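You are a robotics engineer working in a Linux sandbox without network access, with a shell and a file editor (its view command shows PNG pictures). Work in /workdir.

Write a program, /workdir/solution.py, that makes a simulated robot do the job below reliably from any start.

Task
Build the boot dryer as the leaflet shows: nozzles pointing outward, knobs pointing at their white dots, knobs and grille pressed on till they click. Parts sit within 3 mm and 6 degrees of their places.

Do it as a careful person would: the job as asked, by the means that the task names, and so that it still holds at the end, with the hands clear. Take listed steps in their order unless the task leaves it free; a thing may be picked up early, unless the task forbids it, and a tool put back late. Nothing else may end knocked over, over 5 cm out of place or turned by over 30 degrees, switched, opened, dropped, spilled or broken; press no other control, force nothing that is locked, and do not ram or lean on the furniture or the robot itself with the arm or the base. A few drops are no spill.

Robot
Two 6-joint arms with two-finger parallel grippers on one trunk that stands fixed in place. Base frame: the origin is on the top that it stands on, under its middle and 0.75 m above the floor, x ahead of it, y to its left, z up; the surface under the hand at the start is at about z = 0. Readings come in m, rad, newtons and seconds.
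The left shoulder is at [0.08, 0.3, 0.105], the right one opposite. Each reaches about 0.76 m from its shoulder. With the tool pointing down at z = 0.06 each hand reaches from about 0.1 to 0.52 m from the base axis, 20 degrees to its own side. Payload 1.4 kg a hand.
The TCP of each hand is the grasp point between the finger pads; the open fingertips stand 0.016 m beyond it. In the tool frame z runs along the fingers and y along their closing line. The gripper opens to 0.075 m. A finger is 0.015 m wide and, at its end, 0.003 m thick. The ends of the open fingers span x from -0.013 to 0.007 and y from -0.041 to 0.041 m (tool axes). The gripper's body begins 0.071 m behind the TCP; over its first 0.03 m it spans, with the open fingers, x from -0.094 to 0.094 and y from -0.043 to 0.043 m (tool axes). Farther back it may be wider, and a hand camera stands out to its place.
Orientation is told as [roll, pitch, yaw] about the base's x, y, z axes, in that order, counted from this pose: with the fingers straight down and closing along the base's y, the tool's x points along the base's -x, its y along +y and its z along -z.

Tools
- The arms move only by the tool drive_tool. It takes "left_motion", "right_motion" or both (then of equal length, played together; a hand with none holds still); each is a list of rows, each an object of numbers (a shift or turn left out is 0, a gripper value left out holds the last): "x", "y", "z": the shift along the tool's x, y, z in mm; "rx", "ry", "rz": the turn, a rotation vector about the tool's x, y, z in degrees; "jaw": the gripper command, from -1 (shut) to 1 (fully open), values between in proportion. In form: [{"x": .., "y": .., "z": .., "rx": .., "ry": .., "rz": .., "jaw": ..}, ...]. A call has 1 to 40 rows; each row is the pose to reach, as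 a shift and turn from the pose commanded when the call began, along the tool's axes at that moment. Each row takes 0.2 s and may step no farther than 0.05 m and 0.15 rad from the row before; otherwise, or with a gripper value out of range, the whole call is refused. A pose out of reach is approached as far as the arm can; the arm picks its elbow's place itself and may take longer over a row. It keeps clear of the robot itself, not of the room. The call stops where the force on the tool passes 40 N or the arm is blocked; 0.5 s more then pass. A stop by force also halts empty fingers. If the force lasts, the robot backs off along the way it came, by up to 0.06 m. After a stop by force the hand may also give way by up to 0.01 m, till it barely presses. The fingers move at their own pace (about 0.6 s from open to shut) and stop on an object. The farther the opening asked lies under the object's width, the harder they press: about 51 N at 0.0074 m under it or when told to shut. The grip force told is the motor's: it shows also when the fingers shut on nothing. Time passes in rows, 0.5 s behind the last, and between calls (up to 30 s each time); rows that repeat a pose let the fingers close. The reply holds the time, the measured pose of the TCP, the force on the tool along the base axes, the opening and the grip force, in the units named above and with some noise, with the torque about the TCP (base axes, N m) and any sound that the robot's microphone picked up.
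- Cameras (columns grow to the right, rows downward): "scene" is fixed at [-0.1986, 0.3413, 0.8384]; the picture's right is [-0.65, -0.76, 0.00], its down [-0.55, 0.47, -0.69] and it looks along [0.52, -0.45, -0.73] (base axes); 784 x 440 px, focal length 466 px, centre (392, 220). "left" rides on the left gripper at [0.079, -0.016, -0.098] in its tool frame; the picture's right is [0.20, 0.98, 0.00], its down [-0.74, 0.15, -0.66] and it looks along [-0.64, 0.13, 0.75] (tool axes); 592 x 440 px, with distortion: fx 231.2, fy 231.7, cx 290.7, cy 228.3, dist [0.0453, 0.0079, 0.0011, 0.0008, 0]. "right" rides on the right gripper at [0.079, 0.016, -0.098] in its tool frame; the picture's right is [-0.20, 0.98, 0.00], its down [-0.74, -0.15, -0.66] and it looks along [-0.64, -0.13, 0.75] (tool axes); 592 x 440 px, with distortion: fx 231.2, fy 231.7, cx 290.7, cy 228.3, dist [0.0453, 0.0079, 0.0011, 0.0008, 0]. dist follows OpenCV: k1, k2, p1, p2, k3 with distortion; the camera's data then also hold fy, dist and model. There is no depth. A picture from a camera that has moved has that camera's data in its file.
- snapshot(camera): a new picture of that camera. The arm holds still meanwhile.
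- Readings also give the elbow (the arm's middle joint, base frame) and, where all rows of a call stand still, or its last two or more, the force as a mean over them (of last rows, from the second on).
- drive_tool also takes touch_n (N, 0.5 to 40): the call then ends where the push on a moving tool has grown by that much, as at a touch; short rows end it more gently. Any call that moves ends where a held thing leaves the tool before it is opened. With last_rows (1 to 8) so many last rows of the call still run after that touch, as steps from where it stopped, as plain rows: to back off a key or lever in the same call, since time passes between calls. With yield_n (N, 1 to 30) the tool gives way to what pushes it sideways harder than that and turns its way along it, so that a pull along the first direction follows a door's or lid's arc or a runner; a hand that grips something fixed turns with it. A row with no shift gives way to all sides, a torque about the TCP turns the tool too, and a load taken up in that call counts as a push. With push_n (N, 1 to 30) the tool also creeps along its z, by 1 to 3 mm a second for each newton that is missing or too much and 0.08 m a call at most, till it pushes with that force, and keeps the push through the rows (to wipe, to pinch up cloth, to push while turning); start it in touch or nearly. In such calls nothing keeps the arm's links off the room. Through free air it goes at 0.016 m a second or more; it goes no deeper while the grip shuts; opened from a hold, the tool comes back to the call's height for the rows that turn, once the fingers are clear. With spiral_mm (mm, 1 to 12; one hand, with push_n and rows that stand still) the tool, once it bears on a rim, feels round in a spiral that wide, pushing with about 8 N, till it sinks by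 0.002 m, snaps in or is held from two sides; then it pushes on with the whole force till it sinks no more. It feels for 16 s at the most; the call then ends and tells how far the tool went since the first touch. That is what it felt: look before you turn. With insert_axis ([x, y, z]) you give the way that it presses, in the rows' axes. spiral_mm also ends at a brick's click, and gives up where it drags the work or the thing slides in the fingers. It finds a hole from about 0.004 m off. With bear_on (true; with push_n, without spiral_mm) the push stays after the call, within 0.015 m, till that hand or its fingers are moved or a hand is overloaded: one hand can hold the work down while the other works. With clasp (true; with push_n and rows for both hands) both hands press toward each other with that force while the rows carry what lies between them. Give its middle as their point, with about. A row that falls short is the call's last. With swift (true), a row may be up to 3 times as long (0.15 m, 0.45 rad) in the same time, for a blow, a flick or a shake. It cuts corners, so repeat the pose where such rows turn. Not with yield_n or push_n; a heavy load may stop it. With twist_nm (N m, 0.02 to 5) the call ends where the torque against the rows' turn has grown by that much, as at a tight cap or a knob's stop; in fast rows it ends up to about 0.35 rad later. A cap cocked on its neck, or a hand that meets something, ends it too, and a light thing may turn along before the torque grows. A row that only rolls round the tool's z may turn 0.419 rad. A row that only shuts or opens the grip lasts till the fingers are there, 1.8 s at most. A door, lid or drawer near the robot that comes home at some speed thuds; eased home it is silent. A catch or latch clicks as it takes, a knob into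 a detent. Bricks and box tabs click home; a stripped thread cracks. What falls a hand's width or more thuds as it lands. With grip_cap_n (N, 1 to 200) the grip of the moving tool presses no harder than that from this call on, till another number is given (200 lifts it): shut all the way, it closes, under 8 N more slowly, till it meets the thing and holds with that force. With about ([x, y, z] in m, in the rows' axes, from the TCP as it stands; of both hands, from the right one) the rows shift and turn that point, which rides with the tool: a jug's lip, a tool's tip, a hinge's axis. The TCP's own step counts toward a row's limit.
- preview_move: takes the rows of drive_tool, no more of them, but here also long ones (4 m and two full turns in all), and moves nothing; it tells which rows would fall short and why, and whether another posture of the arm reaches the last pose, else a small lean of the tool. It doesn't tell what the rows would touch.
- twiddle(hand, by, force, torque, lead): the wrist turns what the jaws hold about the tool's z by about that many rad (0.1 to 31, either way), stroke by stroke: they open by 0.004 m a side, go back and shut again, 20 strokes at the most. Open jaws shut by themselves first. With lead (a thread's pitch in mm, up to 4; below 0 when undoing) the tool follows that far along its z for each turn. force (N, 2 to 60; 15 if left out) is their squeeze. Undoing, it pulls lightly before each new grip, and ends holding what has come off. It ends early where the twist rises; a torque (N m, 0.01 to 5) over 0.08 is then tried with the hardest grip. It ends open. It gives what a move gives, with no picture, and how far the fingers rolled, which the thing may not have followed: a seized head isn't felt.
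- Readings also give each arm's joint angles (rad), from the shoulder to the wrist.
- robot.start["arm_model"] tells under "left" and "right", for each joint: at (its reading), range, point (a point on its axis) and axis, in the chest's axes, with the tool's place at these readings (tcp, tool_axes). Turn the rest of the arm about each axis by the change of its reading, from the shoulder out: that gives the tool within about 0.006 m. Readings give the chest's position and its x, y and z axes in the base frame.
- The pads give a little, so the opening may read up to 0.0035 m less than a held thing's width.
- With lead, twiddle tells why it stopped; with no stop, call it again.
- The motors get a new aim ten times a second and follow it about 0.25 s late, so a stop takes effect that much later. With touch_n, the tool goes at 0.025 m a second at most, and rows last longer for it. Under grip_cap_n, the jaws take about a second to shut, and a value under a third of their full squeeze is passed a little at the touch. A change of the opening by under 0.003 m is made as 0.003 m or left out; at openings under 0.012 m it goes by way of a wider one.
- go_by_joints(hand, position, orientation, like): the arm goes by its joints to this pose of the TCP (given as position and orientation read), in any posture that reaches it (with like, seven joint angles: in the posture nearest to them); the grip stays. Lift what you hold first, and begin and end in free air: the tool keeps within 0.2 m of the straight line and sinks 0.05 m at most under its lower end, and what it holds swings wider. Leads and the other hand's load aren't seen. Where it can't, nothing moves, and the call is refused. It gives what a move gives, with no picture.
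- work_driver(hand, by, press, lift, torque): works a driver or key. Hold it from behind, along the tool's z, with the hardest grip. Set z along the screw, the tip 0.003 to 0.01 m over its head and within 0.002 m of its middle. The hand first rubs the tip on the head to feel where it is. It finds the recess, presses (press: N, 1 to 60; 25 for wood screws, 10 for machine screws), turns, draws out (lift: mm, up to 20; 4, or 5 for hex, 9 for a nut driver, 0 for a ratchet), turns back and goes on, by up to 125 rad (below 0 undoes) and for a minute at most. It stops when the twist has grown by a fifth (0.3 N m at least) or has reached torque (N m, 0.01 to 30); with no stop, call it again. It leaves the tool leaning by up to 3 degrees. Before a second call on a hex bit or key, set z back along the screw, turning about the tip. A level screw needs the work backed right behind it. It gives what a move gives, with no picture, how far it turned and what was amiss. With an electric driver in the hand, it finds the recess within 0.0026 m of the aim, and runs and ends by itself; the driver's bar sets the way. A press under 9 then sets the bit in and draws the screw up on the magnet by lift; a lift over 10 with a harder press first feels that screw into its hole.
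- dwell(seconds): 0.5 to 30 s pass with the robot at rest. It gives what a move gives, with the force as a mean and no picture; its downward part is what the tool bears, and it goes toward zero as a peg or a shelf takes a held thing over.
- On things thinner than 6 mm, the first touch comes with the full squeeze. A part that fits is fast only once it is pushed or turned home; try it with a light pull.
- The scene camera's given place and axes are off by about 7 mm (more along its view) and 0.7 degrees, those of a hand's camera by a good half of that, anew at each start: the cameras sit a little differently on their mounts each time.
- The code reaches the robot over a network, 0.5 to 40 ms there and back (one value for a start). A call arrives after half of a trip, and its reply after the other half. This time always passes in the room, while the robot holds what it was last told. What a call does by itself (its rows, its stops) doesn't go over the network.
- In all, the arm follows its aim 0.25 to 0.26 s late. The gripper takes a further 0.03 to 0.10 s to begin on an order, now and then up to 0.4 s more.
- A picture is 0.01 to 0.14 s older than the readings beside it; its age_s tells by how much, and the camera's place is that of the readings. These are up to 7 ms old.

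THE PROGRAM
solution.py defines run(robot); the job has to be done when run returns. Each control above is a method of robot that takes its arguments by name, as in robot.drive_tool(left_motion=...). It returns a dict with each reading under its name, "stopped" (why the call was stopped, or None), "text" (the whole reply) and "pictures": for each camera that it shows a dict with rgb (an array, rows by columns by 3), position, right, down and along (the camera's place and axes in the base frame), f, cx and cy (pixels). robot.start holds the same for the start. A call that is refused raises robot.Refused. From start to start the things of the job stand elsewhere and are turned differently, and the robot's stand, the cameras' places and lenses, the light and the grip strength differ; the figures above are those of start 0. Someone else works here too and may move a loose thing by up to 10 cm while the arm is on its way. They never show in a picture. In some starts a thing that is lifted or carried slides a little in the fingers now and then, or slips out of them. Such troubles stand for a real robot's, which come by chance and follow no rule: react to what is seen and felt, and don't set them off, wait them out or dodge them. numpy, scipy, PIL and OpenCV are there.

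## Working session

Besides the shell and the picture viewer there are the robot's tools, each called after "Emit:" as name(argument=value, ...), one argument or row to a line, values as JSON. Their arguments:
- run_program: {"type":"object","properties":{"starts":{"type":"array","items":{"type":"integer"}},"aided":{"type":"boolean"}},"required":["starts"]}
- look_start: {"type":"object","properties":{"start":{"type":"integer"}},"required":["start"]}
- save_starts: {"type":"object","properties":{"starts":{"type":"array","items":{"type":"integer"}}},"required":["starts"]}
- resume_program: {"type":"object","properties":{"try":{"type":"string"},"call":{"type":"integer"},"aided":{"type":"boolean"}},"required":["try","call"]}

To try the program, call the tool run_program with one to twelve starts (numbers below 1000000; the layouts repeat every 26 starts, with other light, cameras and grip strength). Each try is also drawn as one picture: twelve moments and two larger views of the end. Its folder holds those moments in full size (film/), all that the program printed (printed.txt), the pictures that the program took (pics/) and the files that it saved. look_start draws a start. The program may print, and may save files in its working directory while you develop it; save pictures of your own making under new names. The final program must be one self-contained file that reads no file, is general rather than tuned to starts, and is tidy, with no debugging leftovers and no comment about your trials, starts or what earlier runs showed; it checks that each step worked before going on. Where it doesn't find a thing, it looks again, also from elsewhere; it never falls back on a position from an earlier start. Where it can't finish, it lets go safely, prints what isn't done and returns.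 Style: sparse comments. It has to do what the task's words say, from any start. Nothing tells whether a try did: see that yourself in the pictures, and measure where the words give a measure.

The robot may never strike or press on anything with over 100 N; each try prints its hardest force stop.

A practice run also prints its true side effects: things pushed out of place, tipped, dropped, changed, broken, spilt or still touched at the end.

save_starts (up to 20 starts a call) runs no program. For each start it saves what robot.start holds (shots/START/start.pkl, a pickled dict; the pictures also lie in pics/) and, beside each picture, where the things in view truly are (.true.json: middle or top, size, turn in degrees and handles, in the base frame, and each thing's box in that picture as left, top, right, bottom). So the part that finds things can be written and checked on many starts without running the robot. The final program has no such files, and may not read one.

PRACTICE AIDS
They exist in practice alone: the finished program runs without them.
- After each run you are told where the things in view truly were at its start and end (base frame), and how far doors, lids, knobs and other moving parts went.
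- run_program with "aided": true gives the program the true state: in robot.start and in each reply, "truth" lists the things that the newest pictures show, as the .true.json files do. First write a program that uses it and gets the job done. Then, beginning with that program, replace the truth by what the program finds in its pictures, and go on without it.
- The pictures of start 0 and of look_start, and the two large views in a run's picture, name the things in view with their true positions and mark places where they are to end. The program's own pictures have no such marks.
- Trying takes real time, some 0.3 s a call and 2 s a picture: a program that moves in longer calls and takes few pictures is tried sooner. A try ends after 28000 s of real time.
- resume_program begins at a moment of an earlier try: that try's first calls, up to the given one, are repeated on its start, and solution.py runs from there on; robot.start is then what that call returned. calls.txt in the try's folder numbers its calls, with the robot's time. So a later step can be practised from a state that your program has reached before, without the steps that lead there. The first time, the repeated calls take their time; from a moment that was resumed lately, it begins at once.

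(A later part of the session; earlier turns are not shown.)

```bash
cd /workdir; cat src/40_arm.py src/50_space.py
```

```text
# ---------------------------------------------------------------- motion

OPEN = 0.075
STIFFNESS = np.array([80, 80, 80, 10, 10, 10])
FRICTION = np.array([7, 15, 14, 17, 12, 12]) * 0.001


class Arm:
    """Drives one arm along joint paths, leading each joint by its friction."""

    def __init__(self, robot, hand, calibration):
        self.robot, self.hand, self.calibration = robot, hand, calibration
        self.way = np.zeros(6)
        self.q, self.clicked = None, False
        self.take(robot.start)
        self.aim, self.adrift = self.read, True

    def take(self, reply):
        self.reply = reply
        self.read = shift(reply[self.hand + '_position'])
        self.read[:3, :3] = Rotation.from_euler('xyz', reply[self.hand + '_orientation']).as_matrix() @ DOWN[:3, :3]
        q = solve_joints(SHOULDER[self.hand], self.read)
        if self.q is not None:
            self.way = np.clip(self.way + (q - self.q) / 0.003, -1, 1)
        self.q = q
        self.gap = reply[self.hand + '_finger_gap']
        self.clicked |= 'snap' in reply.get('text', '')

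    @property
    def tool(self):
        return self.calibration.tool(self.hand, self.q, self.way)

    @property
    def lead(self):
        """How far each joint's command is ahead of its reading."""
        return solve_joints(SHOULDER[self.hand], self.aim) - self.q

    def joints(self, tool):
        """The posture for a tool pose, as near as the joints' ranges allow."""
        return in_range(self.hand, self.calibration.joints(self.hand, tool), 0.02)

    def rows(self, poses, gap=None):
        rows = []
        for pose in poses:
            x = to_twist(inv(self.aim) @ pose) / np.repeat([MM, DEG], 3)
            rows.append(dict(zip(('x', 'y', 'z', 'rx', 'ry', 'rz'), x.tolist())))
            if gap is not None:
                rows[-1]['jaw'] = float(np.clip(2 * gap / OPEN - 1, -1, 1))
        return {self.hand + '_motion': rows}

    def drive(self, poses, gap=None, **options):
        """Plays commanded poses; returns why the arm stopped early, if it did."""
        for k in range(0, len(poses), 40):
            part = poses[k:k + 40]
            try:
                self.take(self.robot.drive_tool(**self.rows(part, gap), **options))
            except self.robot.Refused as refusal:
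                raise Failed('a move was refused') from refusal
            self.aim = part[-1]
            if self.reply['stopped']:
                self.aim, self.adrift = self.read, True
                return self.reply['stopped']
        return None

    def anchor(self):
        """Makes the commanded pose known again, with the hand in free air."""
        pose = chain(SHOULDER[self.hand], in_range(self.hand, self.q, 0.01))[-1]
        angles = Rotation.from_matrix((pose @ DOWN)[:3, :3]).as_euler('xyz')
        self.adrift = False
        with suppress(self.robot.Refused):
            self.take(self.robot.go_by_joints(hand=self.hand, position=pose[:3, 3].tolist(),
                                              orientation=angles.tolist()))
            self.aim = pose

    def command(self, path, step, gap=None, **options):
        """Runs the commanded joints through the postures of path, step metres a row."""
        fine = densify(np.r_[[self.q + self.lead], in_range(self.hand, path, 0.004)], 0.01)
        tools = chain(SHOULDER[self.hand], fine)[-1]
        turns = np.arccos(np.clip((np.einsum('nij,nij->n', tools[1:, :3, :3], tools[:-1, :3, :3]) - 1) / 2, -1, 1))
        cost = np.maximum(norm(np.diff(tools[:, :3, 3], axis=0)) / step, turns / min(0.135, 6 * step))
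        cost = np.r_[0, np.cumsum(cost + 1e-9)]
        ease = [0.3, 0.65] if cost[-1] > 4 else []
        steps = np.r_[ease, np.ones(max(1, int(np.ceil(cost[-1] - 2 * sum(ease))))), ease[::-1]]
        marks = np.r_[np.cumsum(steps) / steps.sum(), 1] * cost[-1]
        rows = np.stack([np.interp(marks, cost, column) for column in fine.T], -1)
        return self.drive(chain(SHOULDER[self.hand], rows)[-1], gap, **options)

    def follow(self, path, step=0.035, gap=None, **options):
        """Moves the joints themselves along path."""
        path = densify(np.r_[[self.q], path], 0.02)
        moves = np.diff(path, axis=0)
        moving = np.abs(path - path[0]).max(0) > 0.0012
        lead = FRICTION * np.clip(moves / (0.05 * np.abs(moves).max(1, keepdims=True) + 1e-9), -1, 1) * moving
        return self.command(np.r_[[path[0] + lead[0]], path[1:] + lead], step, gap, **options)

    def line_to(self, tool, step=0.012, **options):
        """Moves the tool straight to a pose."""
        return self.follow(self.joints(straight(self.tool, tool))[1:], step, **options)

    def miss(self, tool, point):
        """The way from a point that rides with the tool to where that pose would put it."""
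        return (apply(tool, point[None]) - apply(self.tool, point[None]))[0]

    def settle(self, tool, point, within, tries=5):
        """Steps till the point misses by no more than a distance, or by twice that in height."""
        for _ in range(tries):
            askew = norm(to_twist(inv(tool) @ self.tool)[3:])
            if norm(self.miss(tool, point) * [1, 1, 0.5]) < within and askew < DEG:
                return True
            error = self.joints(tool) - self.joints(self.tool)
            way = np.sign(error) * (np.abs(error) > 0.0008)
            keep = (way == 0) | (way * self.lead > 0.6 * FRICTION)
            lead = np.where(keep, self.lead, 0.9 * way * FRICTION).clip(-2 * FRICTION, 2 * FRICTION)
            if np.isnan(error).any() or self.command([self.q + error * np.abs(way) + lead], 0.015):
                break
        return False

    def press(self, point, force):
        """Bears straight down with a point that rides with the tool, then lets up."""
        *frames, tool = self.calibration.frames(self.hand, self.q)
        lead = -force * joint_twists(shift(-apply(tool, point[None])[0]), frames)[2] / STIFFNESS
        self.command([self.q + lead + np.clip(5 * lead, -FRICTION, FRICTION)], 0.006)
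        self.command([self.q], 0.012)

    def check(self, tools):
        """Makes sure that the robot would let the hand go through these poses."""
        poses = chain(SHOULDER[self.hand], self.joints(np.array(tools)))[-1]
        if np.isnan(poses).any() or 'fall short' in self.robot.preview_move(**self.rows(poses))['text']:
            raise Failed('the hand would come too near the robot')

    def jaws(self, gap):
        self.drive([self.aim] * 2, gap)


def densify(path, step):
    if np.isnan(path).any():
        raise Failed('a pose is out of reach')
    pieces = [np.linspace(a, b, int(np.abs(b - a).max() / step) + 2)[1:] for a, b in zip(path, path[1:])]
    return np.concatenate([path[:1]] + pieces)


def straight(a, b, step=0.008):
    x = to_twist(inv(a) @ b)
    n = int(max(norm(x[:3]) / step, norm(x[3:]) / (6 * step))) + 2
    return np.array([a @ from_twist(x * k) for k in np.linspace(0, 1, n)])


# ---------------------------------------------------------------- free space

def finger_balls(gap):
    """Balls (x, y, z, radius) that fill the fingers, in the tool frame."""
    balls = []
    for z in (14, 7, -2, -14, -29, -46, -62):
        r = min(1.7 + 0.145 * (16 - z), 11)
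        near, far = 7.3 - 0.05 * z - r, max(1.02 * z - 18, -68) + r
        for x in np.linspace(near, far, 2 + int((near - far) / (2 * r + 6))):
            balls += [(x, side * (gap / MM / 2 + r), z, r) for side in (1, -1)]
    return np.array(balls) * MM


def hand_balls(hand, gap):
    y = MOUNT[hand][1, 3] / MM
    palm = [(x, k, -90, 20) for x in (-8, -42, -76) for k in (-30, 0, 30)]
    camera = [(82, y, -101, 21), (56, y, -112, 12), (32, y, -118, 14)]
    return np.r_[finger_balls(gap), np.array(palm + camera + [(-44, 0, -130, 38)]) * MM]


ARM_BALLS = {1: [(0, 0, 130, 45), (0, 0, 200, 45)],
             2: [(0, 0, 0, 52), (-55, 0, 20, 48), (-60, 0, 80, 42), (-60, 0, 135, 40), (-60, 0, 190, 40)],
             3: [(0, 0, 0, 54), (-58, 0, 66, 46)], 4: [(0, 0, 0, 40)]}
TABLE = slab([-2, -2, -1], [2, 2, 0])
STAND = [post(0 * Z, 0.036 * Z, 0.037), post([0.02, 0, 0.05], [-0.25, 0, 0.75], 0.012)]
for y in (0.3, -0.3):
    STAND += [slab([0.038, y - 0.09, 0], [0.082, y + 0.09, 0.043]), post([0.063, y, 0], [0.063, y, 0.123], 0.044)]
KEEP_OFF = 0.017
TALLEST = 0.105


class Space:
    """The room that one arm has among a set of blocks, with its jaws at a gap and perhaps holding points."""

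    def __init__(self, calibration, hand, blocks, gap, held=np.zeros((0, 3)), keep_off=KEEP_OFF):
        self.calibration, self.hand, self.blocks, self.keep_off = calibration, hand, blocks, keep_off
        self.tool_balls = np.r_[hand_balls(hand, gap), np.c_[held, np.zeros(len(held))]]

    def balls(self, frames):
        groups = [(frames[k], np.array(balls) * MM) for k, balls in ARM_BALLS.items()] + [(frames[-1], self.tool_balls)]
        return (np.concatenate([apply(T, balls[:, :3]) for T, balls in groups], -2),
                np.concatenate([balls[:, 3] for _, balls in groups]))

    def clearance(self, q):
        """Room to the blocks, and to where the robot, going by its readings, stops short of its stand or arm."""
        centres, radii = self.balls(self.calibration.frames(self.hand, q))
        room = (distance(self.blocks, centres) - radii).min(-1)
        centres, _ = self.balls(chain(SHOULDER[self.hand], q))
        stand = (distance(STAND, centres[..., 2:, :], 0.1) - radii[2:]).min(-1)
        bulky = centres[..., np.isin(radii, (0.020, 0.021)), None, :]
        own = (norm(bulky - centres[..., None, :7, :]) - radii[:7] - 0.015).min((-1, -2))
        return np.minimum(room, np.minimum(stand, own) - self.keep_off)

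    def height(self, q):
        """How far the hand and its load are over the table."""
        tool = self.calibration.tool(self.hand, q)
        return (apply(tool, self.tool_balls[:, :3])[..., 2] - self.tool_balls[:, 3]).min(-1)

    def route(self, start, goal):
        """Postures from start to goal with free straight joint moves between them, high over the table."""
        ends = np.array([start, goal])
        tools, rooms, heights = self.calibration.tool(self.hand, ends), self.clearance(ends), self.height(ends)
        lifted = self.calibration.joints(self.hand, shift(np.arange(1, 7)[:, None, None] * 0.025 * Z) @ tools)
        lifted = np.where(np.isnan(lifted), ends, in_range(self.hand, lifted, 0.05))
        rng = np.random.default_rng(0)

        def free(q):
            away = self.calibration.tool(self.hand, q)[:, None, :3, 3] - tools[:, :3, 3]
            high = self.height(q) > np.minimum(TALLEST, (heights - 0.01 + 0.6 * norm(away[..., :2])).min(1))
            inside = joint_room(self.hand, q) > min(0.04, joint_room(self.hand, ends).min() - 0.001)
            return high & inside & (self.clearance(q) > np.minimum(margin, (rooms - 0.002 + 0.1 * norm(away)).min(1)))

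        for margin in (0.018, 0.013, 0.008):
            path = find_way(ends, lifted, free, rng)
            if path is not None:
                return cut_corners(path, free)
        raise Failed('there is no free path')


def free_part(a, b, free):
    """The postures on the line from a to b up to the first that isn't free, and whether that is all of it."""
    line = densify(np.array([a, b]), 0.03)
    for k in range(1, len(line), 12):
        good = free(line[k:k + 12])
        if not good.all():
            return line[:k + good.argmin()], False
    return line, True


def find_way(ends, hints, free, rng):
    """Grows a tree of free moves from each end, first toward the hints, till the two meet."""
    trees = [[[end]] for end in ends]

    def grow(tree, target):
        branch = min(tree, key=lambda branch: norm((branch[-1] - target) * [1, 1, 0.8, 0.5, 0.4, 0.25]))
        line, whole = free_part(branch[-1], target, free)
        if whole or len(line) > 4:
            branch = branch + [line[-1 if whole else -3]]
            tree.append(branch)
        return branch, whole

    for k in range(600):
        side = k % 2
        target = trees[side][rng.integers(len(trees[side]))][-1] + rng.normal(0, 0.6, 6) * rng.random() - [0, 0.1, 0, 0, 0, 0]
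        known = len(trees[side])
        near, _ = grow(trees[side], hints[k // 2, side] if k < 2 * len(hints) else target)
        if len(trees[side]) > known:
            far, met = grow(trees[1 - side], near[-1])
            if met:
                return np.array(near + far[-2::-1])[::1 - 2 * side]
    return None


def cut_corners(path, free):
    """The postures after the first on a shorter way along a free path."""
    for _ in range(2):
        dense, kept = densify(path, 0.25), [0]
        while kept[-1] < len(dense) - 1:
            ahead = range(len(dense) - 1, kept[-1] + 1, -1)
            kept.append(next((k for k in ahead if free_part(dense[kept[-1]], dense[k], free)[1]), kept[-1] + 1))
        path = dense[kept[::-1]]
    return path[1:]
```

```bash
cd /workdir; cat src/60_parts.py src/65_scene.py
```

```text
# ---------------------------------------------------------------- the parts and the leaflet's steps

AZIMUTHS, TILTS = np.meshgrid(np.arange(36) * 10 * DEG, np.arange(-29, 31) * 6 * DEG, indexing='ij')


class Hold:
    """The grips, by azimuth and tilt, that pinch a part across a width at a point (mm) in its x-z plane.

    Flat faces take the azimuth `facing` or its opposite, within a tolerance (degrees).
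    A rough hold only serves to move the part about on the table.
    """

    def __init__(self, shape, width, height, facing=0, tolerance=90, x=0, rough=False):
        self.width, self.point, self.rough = width * MM, np.array([x, 0, height]) * MM, rough
        top = shape.corners[:, 2].max()
        self.opening = min(OPEN, self.width + 0.026)
        self.parting = OPEN if top > 0.06 else min(OPEN, self.width + 0.014)
        self.pad = (0.012 if height < 20 else 0.008) * Z
        self.grips = pointing(np.tile(self.point, AZIMUTHS.shape + (1,)), AZIMUTHS, TILTS) @ shift(-self.pad)
        balls = hand_balls('left', self.width)
        room = distance(shape.blocks, apply(self.grips, balls[:, :3])) - balls[:, 3]
        self.allowed = (room > np.where(balls[:, 2] < -0.07, 0.013, -0.002)).all(-1)
        self.standing = (apply(self.grips, balls[:, :3])[..., 2] - balls[:, 3]).min(-1) > 0.001
        self.depth = top - self.point[2] + 0.012
        askew = np.abs(wrap(AZIMUTHS - facing * DEG, np.pi))
        self.allowed &= askew < (tolerance + 1) * DEG
        self.cost = 0.008 * np.abs(TILTS - 12 * DEG) + (0.02 * askew if tolerance < 90 else 0)


class Kind:
    """A sort of part; turns tells how many of its yaws, in steps of ten degrees, look alike."""

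    def __init__(self, name, shape, colour, turns, *holds, clicks=False, swivels=False):
        self.name, self.shape, self.colour, self.turns = name, shape, colour, turns
        shape.colour = colour
        self.holds, self.clicks, self.swivels = [Hold(shape, *hold) for hold in holds], clicks, swivels
        self.rests = [np.eye(4)]
        self.inside, around = shape.probes(0.72), shape.probes(1, 0.016)
        self.around = around[distance(shape.blocks, around) > 0.012]

    def yaws(self, rest):
        """The headings at which the part looks different in a rest."""
        turns = self.turns if abs(rest[2, 2]) > 0.9 else 1
        return np.arange(0, 359 / turns, 15) * DEG

    def like(self, old, new):
        """A new pose, with the old one's turn about the part's axis where that doesn't show."""
        return new @ turn(2, -heading(inv(old) @ new)) if self.turns == 36 else new

    def spun(self, pose):
        """A pose turned about the part's own axis, in steps through all its different looks."""
        return pose @ turn(2, self.yaws(np.eye(4)))


BOOT_SHAPE = nozzle_shape([(3.37, 51), (11.1, 63.5), (40.05, 86.05)], 0)
SHOE_SHAPE = nozzle_shape([(3.53, 45.2), (9.3, 53.4), (34.4, 69.7)], 8.8)

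CEDAR = Kind('cedar block', cedar_shape(), 'brown', 2, (40, 38, 90, 30), (14, 38, 0, 0, 0, True))
FILTER = Kind('filter', filter_shape(), 'green', 2, (6, 19.9, 0, 0), (47.6, 8))
GRILLE = Kind('grille', grille_shape(), 'white', 36, (59.6, 12), clicks=True)
HEAT_KNOB = Kind('heat knob', knob_shape(14.3, 13.2, 12.8), 'red', 1, (28.8, 10), clicks=True)
TIMER_KNOB = Kind('timer knob', knob_shape(16.9, 16.1, 15.3), 'black', 1, (34, 10), clicks=True)
CUP = Kind('drip cup', cup_shape(), 'blue', 36, (60, 8))
TUBE = Kind('air tube', tube_shape(94.7, 19.1, 18.2), 'white', 36, (38, 50))
EXTENSION = Kind('extension', tube_shape(72, 18.8, 18.7), 'blue', 36, (38, 32))
BOOT = Kind('boot nozzle', BOOT_SHAPE, 'black', 1, (37.5, 20), (36, 40, 0, 40, 2), swivels=True)
SHOE = Kind('shoe nozzle', SHOE_SHAPE, 'orange', 1, (37.5, 22), (37.5, 12), swivels=True)


@dataclass(eq=False)
class Part:
    kind: Kind
    pose: np.ndarray
    place: 'Place' = None

    @property
    def blocks(self):
        return self.kind.shape.blocks_at(self.pose)


@dataclass(eq=False)
class Place:
    """Where a part belongs in the dryer's frame, and the height of its foot as it starts to go on."""
    kind: Kind
    x: float
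    y: float
    seat: float
    entry: float
    yaw: float = 0.0
    below: 'Place' = None
    part: Part = None
    tries: int = 0
    sound: bool = False
    done: bool = False

    @property
    def depth(self):
        return (self.entry - self.seat) * MM

    def pose(self):
        return standing(self.x * MM, self.y * MM, self.yaw, self.seat * MM)


def leaflet_steps():
    left = np.pi / 2
    cups = [Place(CUP, x, y, DECK, SPIGOT_TOP) for x, y in SPIGOTS]
    tubes = [Place(TUBE, cup.x, cup.y, DECK + 14, SPIGOT_TOP, below=cup) for cup in cups]

    def on(kind, below, shoulder):
        seat = below.seat + shoulder
        return Place(kind, below.x, below.y, seat, seat + 20, np.sign(below.y) * left, below)

    extensions = [on(EXTENSION, tube, 75) for tube in tubes[:2]]
    well = Place(FILTER, WELL_X, 0, 38, 56, left)
    return [[Place(CEDAR, SLOT_X, 0, 28.5, DECK, left), well],
            [Place(GRILLE, WELL_X, 0, DECK, 58, below=well)],
            [Place(HEAT_KNOB, HEAT_X, 0, DECK, 57, left), Place(TIMER_KNOB, TIMER_X, 0, DECK, 57, left)],
            cups, tubes, extensions,
            [on(BOOT, extension, 52) for extension in extensions],
            [on(SHOE, tube, 75) for tube in tubes[2:]]]


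# ---------------------------------------------------------------- planning

PARKED = np.array([0, -0.7, 1.75, 1.15, 0, 0])
LOOK_HEIGHT = 0.13


def backed_off(tools, by, level=False):
    """Tool poses drawn back, half way between straight up and along the fingers, or else nearly level."""
    away = np.cross(Z, tools[..., :3, 1]) + 0.1 * Z if level else unit(Z - tools[..., :3, 2])
    return shift(away * np.asarray(by)[..., None]) @ tools


def overlook(tools, level=False):
    return backed_off(tools, np.maximum(1.05 * (LOOK_HEIGHT - tools[..., 2, 3]), 0.06), level)


def raised(tools, rise):
    return shift(rise * Z) @ tools


@dataclass
class Move:
    """One carry of a part: the arm, its grip, and the pose to reach, on the table or in the dryer's frame."""
    score: float
    part: Part
    hand: str
    hold: Hold
    grip: np.ndarray
    target: np.ndarray
    place: Place = None
    held: np.ndarray = None
    gripped: np.ndarray = None


def best_of(moves):
    return max((move for move in moves if move and move.score > 0), key=lambda move: move.score, default=None)


def merit(hold, take, give):
    """Favours room at both ends and upright fingers."""
    least = np.minimum(take, give)
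    return np.where(least > 0.002, 0.06 + least.clip(None, 0.015) + 0.2 * (take + give) - hold.cost, -1)


class Planner:
    """Knows what stands where, and chooses grips that have room both at the start and at the goal."""

    def __init__(self, calibration, arms):
        self.calibration, self.arms = calibration, arms
        self.steps, self.parts, self.room, self.leaflet = leaflet_steps(), [], {}, None
        self.banned = {hand: [] for hand in arms}
        self.keep_off, self.swivel = KEEP_OFF, False
        self.rng = np.random.default_rng(0)

    def open_places(self):
        return [place for step in self.steps for place in step if not place.done]

    def bulk(self, hand, q):
        return Space(self.calibration, hand, [], OPEN).balls(self.calibration.frames(hand, q))

    def blocks(self, hand, without=(), other_parked=True):
        """Everything but the table and the dryer."""
        other = next(arm for arm in self.arms.values() if arm.hand != hand)
        centres, radii = self.bulk(other.hand, PARKED if other_parked else other.q)
        blocks = [slab(centre - r, centre + r, r) for centre, r in zip(centres, radii) if r > 0.01]
        return sum([part.blocks for part in self.parts if part not in without] + list(self.room.values()), blocks)

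    def space(self, hand, gap, part=None, held=None):
        """The free space of a hand that holds part at pose held in the tool frame, or nothing."""
        probes = np.zeros((0, 3)) if held is None else apply(held, part.kind.shape.probes())
        blocks = self.blocks(hand, [part], False) + DRYER.blocks_at(self.calibration.dryer) + [TABLE]
        return Space(self.calibration, hand, blocks, gap, probes)

    def rate(self, hand, hold, gap, blocks, floor, tools, wanted, lifts, level=False):
        """The least room, among blocks and to the joints' limits, as each wanted tool pose is raised or left."""
        arm, balls = self.arms[hand], hand_balls(hand, gap)
        height = (tools[..., 2, :3] @ balls[:, :3].T - balls[:, 3]).min(-1) + tools[..., 2, 3] - floor
        wanted = wanted & (height > -0.002)
        for tool in self.banned[hand]:
            wanted &= norm(((tools - tool) * [1, 1, 1, 15]).reshape(wanted.shape + (-1,))) > 0.3
        tools, score = tools[wanted], np.full(wanted.shape, -1.0)
        postures = [arm.joints(raised(tools, lift)) for lift in lifts]
        room = np.min([(joint_room(hand, q) - 0.035) / 6 for q in postures], 0)
        room[room < -0.002] = -1
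        room = np.minimum(room, np.maximum(1.5 * height, 6 * height - 0.006)[wanted])
        ways_out = [backed_off(tools, 0.025, level), backed_off(tools, 0.045, level), overlook(tools, level)]
        for away in ways_out + [raised(tools, 0.04)] * (floor == 0):
            postures.append(arm.joints(away))
            way = (self.calibration.tool(hand, postures[-1]) - tools)[:, :3, 3]
            slips_off = (np.abs((way * tools[:, :3, 1]).sum(1)) < (gap - hold.width) / 2 - 0.003) | (way[:, 2] > hold.depth)
            meant = (away - tools)[:, :3, 3]
            room[~(slips_off & ((way * meant).sum(1) > 0.4 * norm(meant) ** 2))] = -1
        space = Space(self.calibration, hand, blocks, gap, keep_off=self.keep_off)
        for q in postures:
            live = room > -0.005
            room[live] = np.minimum(room[live], space.clearance(q[live]))
        score[wanted] = room
        return score

    def rate_on_table(self, hand, hold, tools, wanted, *without):
        blocks = self.blocks(hand, without) + DRYER.blocks_at(self.calibration.dryer)
        return self.rate(hand, hold, hold.opening, blocks, 0, tools, wanted & (tools[..., 2, 2] < -0.4), [0])

    def rate_on_dryer(self, hand, hold, tools, wanted, place, *without, levels=(False, True)):
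        dryer = self.calibration.dryer
        blocks = self.blocks(hand, [*without, place.below and place.below.part])
        blocks += [block for block in DRYER.blocks_at(dryer)[2:] if norm((block[0] - dryer @ place.pose())[:2, 3]) > MM]
        wanted = wanted & (tools[..., 2, 0] < 0.3) & (tools[..., 2, 2] < 0.2)
        lifts = [0] if place.part else [0, place.depth, place.depth + 0.016]
        return np.max([self.rate(hand, hold, hold.parting, blocks, DECK * MM, tools, wanted, lifts, level)
                       for level in levels if place.kind.swivels or not level], 0)

    def room_at(self, move, tool, place, levels=(False, True)):
        if place:
            return self.rate_on_dryer(move.hand, move.hold, tool[None], True, place, move.part, levels=levels)[0]
        return self.rate_on_table(move.hand, move.hold, tool[None], True, move.part)[0]

    def leaves_level(self, move, tool):
        """Whether the hand had better come to and leave a seated nozzle on the level."""
        place = move.part.place
        if not place or not place.kind.swivels:
            return False
        return self.room_at(move, tool, place, [False]) < min(0.006, self.room_at(move, tool, place, [True]))

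    def retarget(self, move):
        """Turns the goal to the nearest yaw that will do and has room for the grip as it really is."""
        kind = move.part.kind
        angles = wrap(np.linspace(0, 2 * np.pi, 36 if kind.swivels else kind.turns, endpoint=False))
        tools = self.calibration.dryer @ move.target @ turn(2, angles) @ inv(move.held)
        room = self.rate_on_dryer(move.hand, move.hold, tools, True, move.place, move.part)
        if room.max() < -0.003:
            raise Failed(f'the {kind.name} has shifted too far in the fingers')
        enough = 0.001 if kind.swivels else 0.008
        move.target = move.target @ turn(2, angles[np.argmax(room.clip(None, enough) - 0.002 * np.abs(angles))])

    def rate_take(self, hand, hold, part, *without):
        """Scores of the grips on a loose part; low where the camera would not see it."""
        tools = part.pose @ hold.grips
        score = self.rate_on_table(hand, hold, tools, hold.allowed, part, *without)
        good = score > 0.003
        eyes = (np.array([overlook(tools[good]), backed_off(tools[good], 0.037)]) @ MOUNT[hand])[..., :3, 3]
        rays = between(apply(part.pose, hold.point[None]), eyes, 10)
        hidden = distance(self.blocks(hand, [part, *without]), rays).min((0, 1)) < 0.003
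        score[good] = np.where(hidden, 0.003, score[good])
        return score

    def rate_give(self, hand, hold, place):
        """Scores of the grips at a place, each for the best of the yaws that will do, and those yaws."""
        swivel = self.swivel and place.kind.swivels
        tools = self.calibration.dryer @ place.pose() @ hold.grips
        score = self.rate_on_dryer(hand, hold, tools, (hold.allowed | swivel) & (not hold.rough), place)
        steps = np.arange(-17, 19) if swivel else np.arange(0, 36, 36 // place.kind.turns)
        rolled = np.array([np.roll(score, -k, 0) for k in steps])
        if swivel:
            rolled = rolled.clip(None, 0.015) * (1 - np.abs(steps) / 24)[:, None, None]
        return np.where(hold.allowed, rolled.max(0), -1), steps[rolled.argmax(0)] * 10 * DEG

    def direct(self, parts, places):
        """Pairs the parts with the places; gives the easiest move of the best pairing, or None."""
        moves = {}
        for hand, hold in itertools.product(self.arms, places[0].kind.holds):
            takes = {part: self.rate_take(hand, hold, part) for part in parts}
            for place in places if any(take.max() > 0 for take in takes.values()) else ():
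                give, yaws = self.rate_give(hand, hold, place)
                for part, take in takes.items():
                    score = merit(hold, take, give)
                    k = np.unravel_index(score.argmax(), score.shape)
                    move = Move(score[k], part, hand, hold, hold.grips[k], place.pose() @ turn(2, yaws[k]), place)
                    moves[part, place] = best_of([move, moves.get((part, place))])
        orders = itertools.permutations(places + [None] * (len(parts) - len(places)))
        pairings = [list(filter(None, map(moves.get, zip(parts, order)))) for order in orders]
        return best_of(max(pairings, key=lambda pairing: sum(move.score for move in pairing)))

    def reseat(self, place):
        """The move that turns a part on its seat the farthest toward its proper yaw."""
        dryer, part, moves = self.calibration.dryer, place.part, []
        off = wrap(heading(dryer @ place.pose()) - heading(part.pose), 2 * np.pi / place.kind.turns)
        start = inv(dryer) @ standing(*(dryer @ place.pose())[:2, 3], heading(part.pose), place.seat * MM)
        for hand, hold in itertools.product(self.arms, place.kind.holds):
            score = self.rate_on_dryer(hand, hold, dryer @ start @ hold.grips, not hold.rough, place, part)
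            least = np.where(hold.allowed, score, -1)
            for k in range(1, int(abs(off) / DEG / 10) + 2):
                least = np.minimum(least, np.roll(score, -k * int(np.sign(off)), 0))
                best = merit(hold, least, least)
                target = start @ turn(2, np.clip(off, -10 * k * DEG, 10 * k * DEG))
                moves.append(Move(best.max() * k, part, hand, hold, hold.grips[best == best.max()][0], target, place))
        return best_of(moves)

    def free_spots(self, part, count):
        """Upright poses on the table with room all round."""
        size = np.abs(part.kind.shape.corners[:, :2]).max()
        spots = self.rng.uniform(self.bounds[0] + [0.1, 0.07, 0.012], self.bounds[1] - [0.1, 0.07, -0.012], (4000, 3))
        blocks = self.blocks('left', [part]) + STAND + DRYER.blocks_at(self.calibration.dryer)
        spots = spots[distance(blocks, spots, 0.1) > size + 0.025][:count]
        return shift(spots * [1, 1, 0]) @ turn(2, self.rng.uniform(-np.pi, np.pi, len(spots)))

    def at_spots(self, hand, hold, score, spots, part):
        """For each spot the best of some grips that have this score elsewhere, and the room at both ends."""
        best = np.where(hold.standing, merit(hold, score, score), -1).ravel()
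        good = np.flatnonzero(best > 0)
        if not len(good) or not len(spots):
            return np.full(len(spots), -1.0), spots
        good = good[np.argsort(self.rng.uniform(0, 0.01, len(good)) - best[good])[:12]]
        grips = hold.grips.reshape(-1, 4, 4)[good]
        there = self.rate_on_table(hand, hold, spots[:, None] @ grips, True, part)
        both = np.minimum(there, score.ravel()[good]) + 0.1 * there
        return both.max(1), grips[both.argmax(1)]

    def relay(self, part, places, spots=None):
        """The best move of a part to a free spot from which it can go straight to one of the places, if any."""
        options = list(itertools.product(self.arms, part.kind.holds))
        takes = [self.rate_take(hand, hold, part) for hand, hold in options]
        if np.max(takes) < 0.002:
            return None
        spots = self.free_spots(part, 600) if spots is None else spots
        gives = [np.max([self.rate_give(hand, hold, place)[0] for place in places], 0) for hand, hold in options]
        onward = np.max([self.at_spots(*option, give, spots, part)[0] for option, give in zip(options, gives)], 0)
        spots, onward, moves = spots[onward > 0.007], onward[onward > 0.007], []
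        for (hand, hold), take in zip(options, takes) if len(spots) else ():
            score, grips = self.at_spots(hand, hold, take, spots, part)
            way = norm(spots[:, :3, 3] - part.pose[:3, 3])
            score = np.where(score > 0.002, np.minimum(score, onward) + 0.3 * (score + onward) + 0.01 * (1.5 - way), -1)
            moves.append(Move(score.max(), part, hand, hold, grips[score.argmax()], spots[score.argmax()]))
        return best_of(moves)

    def unblock(self, part):
        """The best move of a neighbour that keeps the fingers from a part."""
        near = [other for other in self.parts
                if other is not part and not other.place and norm((other.pose - part.pose)[:3, 3]) < 0.17]
        options = list(itertools.product(self.arms, part.kind.holds))

        def room(*group):
            return max(self.rate_take(*option, part, *group).max() for option in options)

        groups = [*itertools.combinations(near, 1), *itertools.combinations(near, 2)] if room() < 0.004 else []
        for other in (other for group in groups if room(*group) > 0.004 for other in group):
            spots = self.free_spots(other, 800)
            spots = spots[norm(spots[:, :3, 3] - part.pose[:3, 3]) > 0.18]
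            move = self.relay(other, [place for place in self.open_places() if place.kind is other.kind], spots)
            if move:
                return move
        return None

    def options(self, places):
        """Moves toward filling these places, the simplest first; None where a way is shut."""
        for place in places:
            if place.part:
                yield self.reseat(place)
        places = [place for place in places if not place.part]
        for kind in dict.fromkeys(place.kind for place in places):
            parts = [part for part in self.parts if part.kind is kind and not part.place]
            free = [place for place in places if place.kind is kind]
            if kind.swivels:
                self.swivel = False
                free = [min(free, key=lambda place: sum((self.rate_give(hand, kind.holds[0], place)[0] > 0).sum()
                                                        for hand in self.arms))]
            for self.swivel in (False, True)[:1 + kind.swivels]:
                yield self.direct(parts, free)
                yield best_of(self.relay(part, free) for part in parts)
            self.swivel = True
            yield best_of(self.unblock(part) for part in parts)

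    def choose(self, places):
        """The next move; failing that with less room to the robot, and then also of those that went wrong."""
        for _ in range(1 + any(self.banned.values())):
            for self.keep_off in (KEEP_OFF, KEEP_OFF - 0.005, KEEP_OFF - 0.012):
                for move in filter(None, self.options(places)):
                    return move
            self.banned = {hand: [] for hand in self.arms}
        return None
```

```bash
cd /workdir; cat src/70_finding.py src/80_survey.py
```

```text
# ---------------------------------------------------------------- finding things

CELL = 0.005
FLOOR = grid(np.arange(-0.1, 0.9, CELL), np.arange(-1, 0.9, CELL), [0.0])[:, :, 0]


def worth(colour):
    """What each label tells about a point being inside a thing of this colour."""
    table = np.zeros(len(LABEL), np.float32)
    table[[LABEL['wood'], LABEL[colour]]] = -2, 1
    return table


def table_bounds(views):
    """The lowest and the highest corner of the table top."""
    wood = np.any([view.lookup(view.labels, FLOOR, LABEL['unseen']) == LABEL['wood'] for view in views], 0)
    cells = FLOOR[cv2.morphologyEx(wood.astype(np.uint8), cv2.MORPH_OPEN, np.ones((7, 7))) > 0]
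    if len(cells) < 2000:
        raise Failed('the table is not in sight')
    low, high = np.percentile(cells, [0.1, 99.9], 0)
    return np.array([low, np.maximum(high, SHOULDER['left'][:3, 3] * Y + 0.05 * Y)])


def likeliest(views, colour, points, places, bias=0):
    """Of many places (x, y, yaw) of a big thing, the one where its points show its colour best."""
    poses = shift(places * [1, 1, 0]) @ turn(2, places[:, 2])
    points = apply(poses, points)
    score = sum(worth(colour)[view.lookup(view.labels, points, LABEL['unseen'])].mean(1) for view in views)
    return poses[np.argmax(score / len(views) + bias)]


def dryer_by_colour(view, guess, doubt):
    steps = np.linspace(-1, 1, 31) * min(3 * doubt, 0.25)
    places = grid(steps, steps, np.arange(-5, 6) * min(7 * DEG, doubt)).reshape(-1, 3)
    deck = grid(np.linspace(-110, 110, 6), np.linspace(-125, 125, 6), [DECK]).reshape(-1, 3) * MM
    bias = -0.03 * (norm(places[:, :2]) / doubt) ** 2
    return likeliest([view], 'black', deck, places + [*guess[:2, 3], heading(guess)], bias)


def find_leaflet(views, dryer):
    """The leaflet stands at the front of the bright patch behind the dryer where no wood shows."""
    x, y = dryer[:2, 3]
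    places = grid(x + np.arange(0.1, 0.36, 0.008), y + np.arange(-0.25, 0.25, 0.01), np.arange(-2, 3) * 4 * DEG)
    places = places.reshape(-1, 3)
    face = apply(LEAFLET.blocks[0][0], grid([-1], np.linspace(-0.97, 0.97, 11), [-0.97, -0.8, -0.5]).reshape(-1, 3)
                 * LEAFLET.blocks[0][1])
    pose = likeliest(views, 'white', face, places, -2 * places[:, 0])
    sights = [(view, inv(view.pose), [(DRYER, inv(view.pose) @ dryer)]) for view in views]
    return fit(LEAFLET, pose, spread_of([0.015, 0.015, 0.001], 0.003, 0.05), sights, (14, 10, 6, 4, 3))


class Evidence:
    """For each colour, how well the pictures agree that a point over the table is in an unknown thing."""

    LEVEL = 0.01

    def __init__(self, views, bounds, known):
        """known lists the shape, the pose and the colours of things that are accounted for."""
        self.low = bounds[0] + [0, 0, self.LEVEL / 2]
        axes = [np.arange(a, b, CELL) for a, b in zip(*bounds[:, :2])] + [np.arange(self.low[2], 0.1, self.LEVEL)]
        self.points = grid(*axes)
        self.votes = np.zeros((len(LABEL),) + self.points.shape[:3], np.float32)
        for view in views:
            labels = view.labels.copy()
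            for shape, pose, colours in known:
                outline = np.zeros_like(labels)
                view.paint(outline, shape, inv(view.pose) @ pose, 1)
                outline = cv2.dilate(outline, np.ones((5, 5), np.uint8)) > 0
                labels[outline & np.isin(labels, [LABEL[colour] for colour in colours])] = LABEL['unseen']
            weight = 1 / (0.5 + (norm(self.points[:, :, :1] - view.pose[:3, 3]) / 0.35) ** 2)
            seen = view.lookup(labels, self.points, LABEL['unseen'])
            for label, votes in enumerate(self.votes[:-1]):
                votes += weight * (seen == label)

    def peaks(self, kind, rests, count, blocks):
        """The best few poses for a part in any of its rests: its colour within it and free air round it."""
        total = self.votes.sum(0) + 0.3
        coloured = np.tensordot(worth(kind.colour), self.votes, 1) / total
        empty = np.minimum((4 * self.votes[LABEL['wood']] + 0.3) / total - 1, 0)
        nx, ny, nz = total.shape
        poses = [turn(2, yaw) @ rest for rest in rests for yaw in kind.yaws(rest)]
        scores = np.zeros((len(poses), nx, ny), np.float32)
        for volume, probes in ((coloured, kind.inside), (empty, kind.around)):
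            volume = np.pad(volume, ((24, 24), (24, 24), (0, 0)), 'edge')
            for score, pose in zip(scores, poses):
                cells = np.rint(apply(pose, probes) / [CELL, CELL, self.LEVEL] + [24, 24, -0.5]).astype(int)
                cells = cells[(cells[:, 2] >= 0) & (cells[:, 2] < nz)]
                for i, j, k in cells:
                    score += volume[i:i + nx, j:j + ny, k] / len(cells)
        floor, found = self.points[:, :, 0], []
        best = np.where(distance(blocks, floor) > 0.012, scores.max(0), -3)
        for _ in range(count):
            i, j = np.unravel_index(best.argmax(), best.shape)
            found.append((best[i, j], shift(floor[i, j] * [1, 1, 0]) @ poses[scores[:, i, j].argmax()]))
            best[norm(floor - floor[i, j]) < 0.035] = -3
        return found


def shown_share(view, shape, T, blockers):
    """The share of a shape's edges that nothing hides and that lie in the picture."""
    eye = inv(T)[:3, 3]
    points, _, _, shown = shape.edges(eye)
    return len(visible_edges(view, shape, T, blockers)[0]) / (1 + (~shape.hides(eye, points[shown])).sum())


def confirm(shape, poses, views, others):
    """The best of some poses, fitted to the pictures that show it largest, and the share of edges that match."""
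    middle, sights = apply(poses[0], shape.middle[None]), []
    for view in sorted(views, key=lambda view: norm(middle[0] - view.pose[:3, 3]) / view.focal[0]):
        if len(sights) < 4 and view.lookup(view.free, middle, 0)[0]:
            blockers = [(other, inv(view.pose) @ there) for other, there in others]
            if shown_share(view, shape, inv(view.pose) @ poses[0], blockers) > 0.35:
                sights.append((view, inv(view.pose), blockers))
    if not sights:
        return poses[0], 0
    trials = [[fit(shape, pose, on_table(pose, 0.004, 0.15), [sight], (6, 4, 3, 2)) for sight in sights] for pose in poses]
    fits = max(trials, key=lambda fits: sum(found.score for found in fits))
    twist = np.average([to_twist(inv(fits[0].pose) @ found.pose) for found in fits], 0,
                       [found.hits * found.share ** 2 + 1e-6 for found in fits])
    return fits[0].pose @ from_twist(twist), np.mean(sorted(found.share for found in fits)[-2:])


def on_table(pose, position, yaw):
    """The spread of a thing that may have slid and turned on the table."""
    A = adjoint(inv(pose) @ shift(pose[:3, 3]))
    return A @ spread_of([position, position, 0.0012], 0.003, yaw) @ A.T


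# ---------------------------------------------------------------- looking round

SEATED = spread_of([0.0012, 0.0012, 0.002], 0.005, 0.08)
DECK_CORNERS = np.array([(108, 123, DECK), (-108, 123, DECK), (-108, -123, DECK), (108, -123, DECK)]) * MM


class Surveyor(Planner):
    """Moves the arms through free space and keeps the picture of the room up to date."""

    def __init__(self, robot):
        calibration = Calibration()
        super().__init__(calibration, {hand: Arm(robot, hand, calibration) for hand in SHOULDER})
        self.robot = robot
        self.views, self.latest, self.lost_at = [], {}, None

    def go(self, arm, goal, gap=None, part=None, held=None):
        """Takes the hand through free air to a posture."""
        if np.isnan(goal).any():
            raise Failed('a pose is out of reach')
        for _ in range(2):
            if arm.adrift:
                arm.anchor()
            for via in self.space(arm.hand, max(arm.gap, gap or 0), part, held).route(arm.q, goal):
                stopped = arm.follow([via], gap=gap)
                if part:
                    self.feel(arm, part)
                if stopped or np.abs(arm.q - via).max() > 0.04:
                    arm.adrift = True
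                    break
            else:
                return
        raise Failed('the arm was held up')

    def feel(self, arm, part):
        """Makes sure that a part is still between the fingers."""
        if arm.gap < 0.002:
            self.lose(part, arm.tool[:3, 3])
            raise Failed(f'the {part.kind.name} slipped out of the fingers')

    def lose(self, part, near):
        self.parts.remove(part)
        self.lost_at = near * [1, 1, 0]
        if part.place:
            part.place.part, part.place.sound, part.place.done = None, False, False

    def park(self, arm):
        if np.abs(arm.q - PARKED).max() > 0.05:
            self.go(arm, PARKED)

    def make_way(self, arm):
        for other in self.arms.values():
            if other is not arm:
                self.park(other)

    def look(self, camera):
        view = View(camera, self.robot.snapshot(camera=camera)['pictures'][camera])
        if camera in self.arms:
            arm, T = self.arms[camera], inv(self.calibration.mount(camera))
            view.q, view.way = solve_joints(SHOULDER[camera], view.read @ inv(MOUNT[camera])), arm.way.copy()
            view.paint(view.free, PALM, T, 0)
            for side, finger in FINGERS.items():
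                view.paint(view.free, finger, T @ shift(side * arm.gap / 2 * Y), 0)
            view.free = cv2.erode(view.free, np.ones((7, 7) if camera in self.latest else (25, 25), np.uint8))
        view.pose = self.calibration.camera(view)[0]
        for other in self.arms.values():
            if other.hand != camera:
                view.blot(*self.bulk(other.hand, other.q))
        self.latest[camera] = view
        return view

    def in_the_way(self, view, *without):
        return [(part.kind.shape, inv(view.pose) @ part.pose) for part in self.parts if part not in without]

    def sight(self, view, blockers=()):
        """Fits the dryer to a picture and learns from it; tells whether it was there."""
        calibration = self.calibration
        T, J, jitter = calibration.expect(view, calibration.dryer, True)
        spread = J @ calibration.cov @ J.T + jitter
        doubt = np.sqrt(spread.diagonal()[:3].max())
        guesses = [(T, spread)]
        if doubt > (0.03 if view.camera == 'scene' else 0.012):
            dark = inv(view.pose) @ dryer_by_colour(view, calibration.dryer, doubt)
            guesses = [(dark, spread_of([0.01, 0.01, 0.015], 0.04, 0.06))] + guesses * int(doubt < 0.04)
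        best = max((search_fit(DRYER, view, *guess, self.rng, blockers) for guess in guesses), key=lambda f: f.score)
        if best.share < 0.38 or best.count < 100:
            return False
        before = calibration.dryer
        calibration.add(view, best.pose, best.information)
        view.pose = calibration.camera(view)[0]
        for part in self.parts:
            if part.place:
                part.pose = calibration.dryer @ inv(before) @ part.pose
        return True

    def measure(self, view, part, spread, any_yaw=False, least=0.3):
        """A part's pose as a picture shows it, or None."""
        shape, back = part.kind.shape, inv(view.pose)
        blockers = self.in_the_way(view, part) + [(DRYER, back @ self.calibration.dryer)]
        found = search_fit(shape, view, back @ part.pose, spread, self.rng, blockers)
        for T in part.kind.spun(found.pose)[1:] if any_yaw else ():
            other = fit(shape, T, 4 * spread, [(view, np.eye(4), blockers)], (6, 4, 3, 2, 2))
            found = other if other.score > found.score + 0.05 * found.count else found
        seen = Part(part.kind, part.kind.like(part.pose, view.pose @ found.pose))
        return seen.pose if found.share > least and found.count > 12 and self.colour_share(view, seen) < 0.4 else None

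    @staticmethod
    def colour_share(view, part, colour='wood'):
        return np.mean(view.lookup(view.labels, apply(part.pose, part.kind.inside), LABEL['unseen']) == LABEL[colour])

    def hidden(self, view, part):
        return shown_share(view, part.kind.shape, inv(view.pose) @ part.pose, self.in_the_way(view, part)) < 0.5

    def review(self, view, target):
        """Brings the loose parts round a target up to date, and notes any that have gone."""
        for part in [part for part in self.parts if not part.place and part is not target]:
            if norm((part.pose - view.pose)[:3, 3]) < 0.45 and not self.hidden(view, part):
                if self.colour_share(view, part) > 0.9:
                    self.lose(part, part.pose[:3, 3])
                elif norm((part.pose - target.pose)[:3, 3]) < 0.13:
                    pose = self.measure(view, part, on_table(part.pose, 0.003, 0.03))
                    part.pose = part.pose if pose is None else pose

    def watch(self):
        """Checks by the scene camera whether bare table now shows where a loose part or the dryer stood."""
        views = self.latest['scene'], self.look('scene')
        for part in [part for part in self.parts if not part.place]:
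            if self.colour_share(views[0], part) < 0.6 and self.colour_share(views[1], part) > 0.9:
                self.lose(part, part.pose[:3, 3])
        rim = apply(self.calibration.dryer, between(DECK_CORNERS, np.roll(DECK_CORNERS, 1, 0), 12).reshape(-1, 3))
        before, now = (np.sum(view.lookup(view.labels, rim, LABEL['unseen']) == LABEL['wood']) for view in views)
        if now > before + 5:
            self.calibration.loosen(0.05)
            if not self.sight(views[1]):
                for arm in self.arms.values():
                    self.park(arm)
                self.sight(self.look('scene'))

    def views_of(self, part):
        """Takes pictures of a seated part from the sides that tell the most about its pose."""
        shape, options, n = part.kind.shape, [], 1500
        middle, view = apply(part.pose, shape.middle[None])[0], copy.copy(self.latest['left'])
        for hand, arm in self.arms.items():
            yaws, tilts = self.rng.uniform(-2, 2, n), self.rng.uniform(0, 80 * DEG, n)
            aside = self.rng.uniform([-0.12, -0.06, 0.04], [0.0, 0.06, 0.14], (n, 3))
            places = (pointing(middle, yaws, tilts) @ shift(-aside))[:, :3, 3]
            for q in self.lookouts(arm, places, yaws, tilts)[:40]:
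                view.pose, view.free = self.calibration.tool(hand, q) @ MOUNT[hand], self.latest[hand].free
                T = inv(view.pose) @ part.pose
                points, normals, _, _ = visible_edges(view, shape, T, self.in_the_way(view, part))
                rows = (np.c_[normals, np.cross(points, normals)] * view.focal[0] / points[:, 2:]) @ adjoint(T)
                doubt = np.linalg.inv(rows.T @ rows + np.linalg.inv(4 * SEATED)).diagonal()
                parked = np.abs(arm.q - PARKED).max() < 0.05
                options.append(((doubt[5] * (part.kind.turns < 36) + 400 * doubt[2]) * (1 + parked), arm, q, view.pose))
        while options:
            _, arm, q, pose = min(options, key=lambda option: option[0])
            options = [option for option in options if norm((option[3] - pose)[:3, 3]) > 0.06]
            with suppress(Failed):
                self.make_way(arm)
                self.go(arm, q, OPEN)
                yield self.look(arm.hand)

    def lookouts(self, arm, places, yaws, tilts):
        """The postures with good room among those that point the fingers like this."""
        q = arm.joints(pointing(places, yaws, tilts))
        q = q[joint_room(arm.hand, q) > 0.06]
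        return q[self.space(arm.hand, OPEN).clearance(q) > 0.024]

    def calibrate(self, arm, count=8):
        """Looks at the dryer from the postures that teach the most about the arm."""
        calibration, n = self.calibration, 2500
        self.make_way(arm)
        seen = 0
        for attempt in range(2 * count):
            centre = calibration.dryer[:3, 3]
            places = centre + self.rng.uniform([-0.2, -0.25, 0.135], [0.06, 0.25, 0.26], (n, 3))
            toward = centre + 0.08 * X - places
            yaws = np.arctan2(toward[:, 1], toward[:, 0]) + self.rng.uniform(-0.6, 0.6, n)
            q = self.lookouts(arm, places, yaws, self.rng.uniform(0, 40 * DEG, n))
            x, y, depth = (inv(calibration.tool(arm.hand, q) @ MOUNT[arm.hand]) @ [*centre[:2], 0.05, 1]).T[:3]
            good = (np.abs(x / depth) < 0.5) & (np.abs(y / depth + 0.275) < 0.275)
            if not good.any():
                break
            gain = (depth - 2 * np.abs(x) + self.rng.normal(0, 0.03 * attempt, len(x)))[good]
            if seen:
                gain = [calibration.doubt(arm.hand, posture) for posture in q[good][:120]]
            self.go(arm, q[good][np.argmax(gain)], OPEN)
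            view = self.look(arm.hand)
            if self.sight(view):
                self.views.append(view)
                self.guard_leaflet()
                seen += 1
                if seen == count:
                    return
        if seen < count - 3:
            raise Failed('the dryer is not in sight')

    def guard_leaflet(self):
        """Until the leaflet is found, keeps clear of wherever it might stand."""
        if self.leaflet is None:
            behind = standing(self.calibration.dryer[0, 3] + 0.15, 0) @ turn(1, 20 * DEG)
            T, half, corner = slab([0, -0.6, 0], [0.3, 0.6, 0.31])
            self.room['leaflet'] = [(behind @ T, half, corner)]

    def fence(self, views):
        """Walls rise behind and to the right of the table; other things stand beyond its left edge."""
        self.bounds = (_, right, _), (back, left, _) = table_bounds(views)
        self.room['walls'] = [slab([-1, -2, 0], [2, right, 1]), slab([back, -2, 0], [2, 2, 1]),
                              slab([0.1, left + 0.03, 0], [2, 2, 0.27])]

    def prepare(self):
        self.fence([View('scene', self.robot.start['pictures']['scene'])])
        self.room['unknown'] = [slab([-1, -1, 0], [1, 1, 0.1])]
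        self.guard_leaflet()
        for arm in self.arms.values():
            arm.follow([arm.q - [0, 0.25, 0, 0, 0, 0]])
        for arm in self.arms.values():
            self.park(arm)
        for hand in ('right', 'left'):
            self.calibrate(self.arms[hand])
        self.park(self.arms['left'])
        scene = self.look('scene')
        if self.sight(scene):
            self.views.append(scene)
        for view in self.views:
            view.pose = self.calibration.camera(view)[0]
        found = find_leaflet(self.views, self.calibration.dryer)
        if found.share > 0.15:
            self.leaflet = found.pose
            self.room['leaflet'] = LEAFLET.blocks_at(found.pose)

    def coverage(self, view, pose, cells):
        """How well a camera at this pose would show each cell."""
        view = copy.copy(view)
        view.pose, eye = pose, pose[:3, 3]
        away = norm(cells - eye)
        shown = view.lookup(view.free, cells, 0) * np.clip(1.7 - away / 0.35, 0.3 * (eye[2] > 0.5), 1) * eye[2] / away
        for shape, T in [(DRYER, self.calibration.dryer)] + [(LEAFLET, self.leaflet)] * (self.leaflet is not None):
            back = inv(T)
            shown[shown > 0] *= ~shape.hides(apply(back, eye[None])[0], apply(back, cells[shown > 0]))
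        return shown

    def look_round(self, count, near=None, doubtful=()):
        """Adds the pictures that show most of what the others don't: near a point, or of doubtful cells."""
        cells = FLOOR[::4, ::4].reshape(-1, 3)
        cells = cells[((cells > self.bounds[0]) & (cells < self.bounds[1]))[:, :2].all(1) & (distance(STAND, cells) > 0.02)]
        need = np.clip(0.7 + 8 * cells[:, 0], 0.1, 1) if near is None else 0.01 + np.exp(-(norm(cells - near) / 0.15) ** 2)
        for view in self.views:
            need *= 1 - 0.7 * self.coverage(view, view.pose, cells + 0.008 * Z)
        if len(doubtful):
            cells, need = np.r_[cells, doubtful[::12]], np.r_[need, np.full(len(doubtful[::12]), need.max() / 2)]
        cells = cells + 0.008 * Z
        options, n = [], 1200
        for hand, arm in self.arms.items():
            swing = self.rng.uniform(-2.3, 2.3, n)
            places = SHOULDER[hand][:3, 3] + self.rng.uniform(0.15, 0.5, (n, 1)) * turn(2, swing)[:, :3, 0]
            places[:, 2] = self.rng.uniform(0.14, 0.26, n)
            for q in self.lookouts(arm, places, swing + self.rng.uniform(-1.5, 1.5, n), self.rng.uniform(-0.3, 0.4, n))[:120]:
                pose = self.calibration.tool(hand, q) @ self.calibration.mount(hand)
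                options.append((hand, q, self.coverage(self.latest[hand], pose, cells)))
        chosen = []
        for _ in range(min(count, len(options))):
            chosen.append(options.pop(np.argmax([shown @ need for _, _, shown in options])))
            need *= 1 - 0.7 * chosen[-1][2]
        for hand, q, _ in sorted(chosen, key=lambda option: (option[0], option[1][0])):
            try:
                self.make_way(self.arms[hand])
                self.go(self.arms[hand], q, OPEN)
            except Failed:
                continue
            self.views.append(self.look(hand))

    def missing(self):
        kinds = [place.kind for step in self.steps for place in step]
        for part in self.parts:
            kinds.remove(part.kind)
        return kinds

    def detect(self, fallen=False):
        """Adds the missing parts that the pictures show; gives the cells that they leave in doubt."""
        fixed = [(DRYER, self.calibration.dryer, ['black'])]
        blocks = DRYER.blocks_at(self.calibration.dryer) + self.room['walls']
        blocks += [(T, half + 0.016, corner) for T, half, corner in STAND]
        if self.leaflet is not None:
            fixed.append((LEAFLET, self.leaflet, ['white', 'black']))
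            T, half, corner = slab([0, -0.2, 0], [0.4, 0.2, 1])
            blocks.append((self.leaflet @ T, half, corner))
        known = fixed + [(part.kind.shape, part.pose, [part.kind.colour]) for part in self.parts]
        evidence, others = Evidence(self.views, self.bounds, known), [thing[:2] for thing in known]
        missing, offers = self.missing(), []
        for kind in dict.fromkeys(missing):
            for rest in kind.rests if fallen else kind.rests[:1]:
                for score, pose in evidence.peaks(kind, [rest], missing.count(kind) + 2, blocks):
                    if score > 0.05:
                        pose, share = confirm(kind.shape, [pose], self.views, others)
                        offers.append((score + 2 * share, Part(kind, pose)))
        for merit, part in sorted(offers, key=lambda offer: -offer[0]):
            taken = [block for other in self.parts for block in other.blocks]
            if merit > 0.9 and part.kind in self.missing() and distance(taken, apply(part.pose, part.kind.inside)).min() > 0:
                if part.kind.turns < 36 and lean(part.pose) < 0.3:
                    part.pose = confirm(part.kind.shape, part.kind.spun(part.pose), self.views, others)[0]
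                self.parts.append(part)
        floor = evidence.points[:, :, 0] * [1, 1, 0]
        blocks += [block for part in self.parts for block in part.blocks]
        return floor[(evidence.votes[LABEL['wood'], :, :, 0] < 0.1) & (distance(blocks, floor) > 0.015)]

    def search(self):
        """Looks until all parts are found, keeping the hands above any that aren't."""
        near, self.lost_at = self.lost_at, None
        self.room['unknown'] = [slab([-1, -1, 0], [1, 1, 0.1])]
        try:
            self.look_round(*((10,) if near is None else (2, near)))
            for attempt in range(5):
                doubtful = self.detect(near is not None or attempt > 2)
                if not self.missing() or attempt == 4:
                    break
                self.look_round(3, near if attempt < 1 else None, doubtful)
        finally:
            self.views = []
            del self.room['unknown']
```

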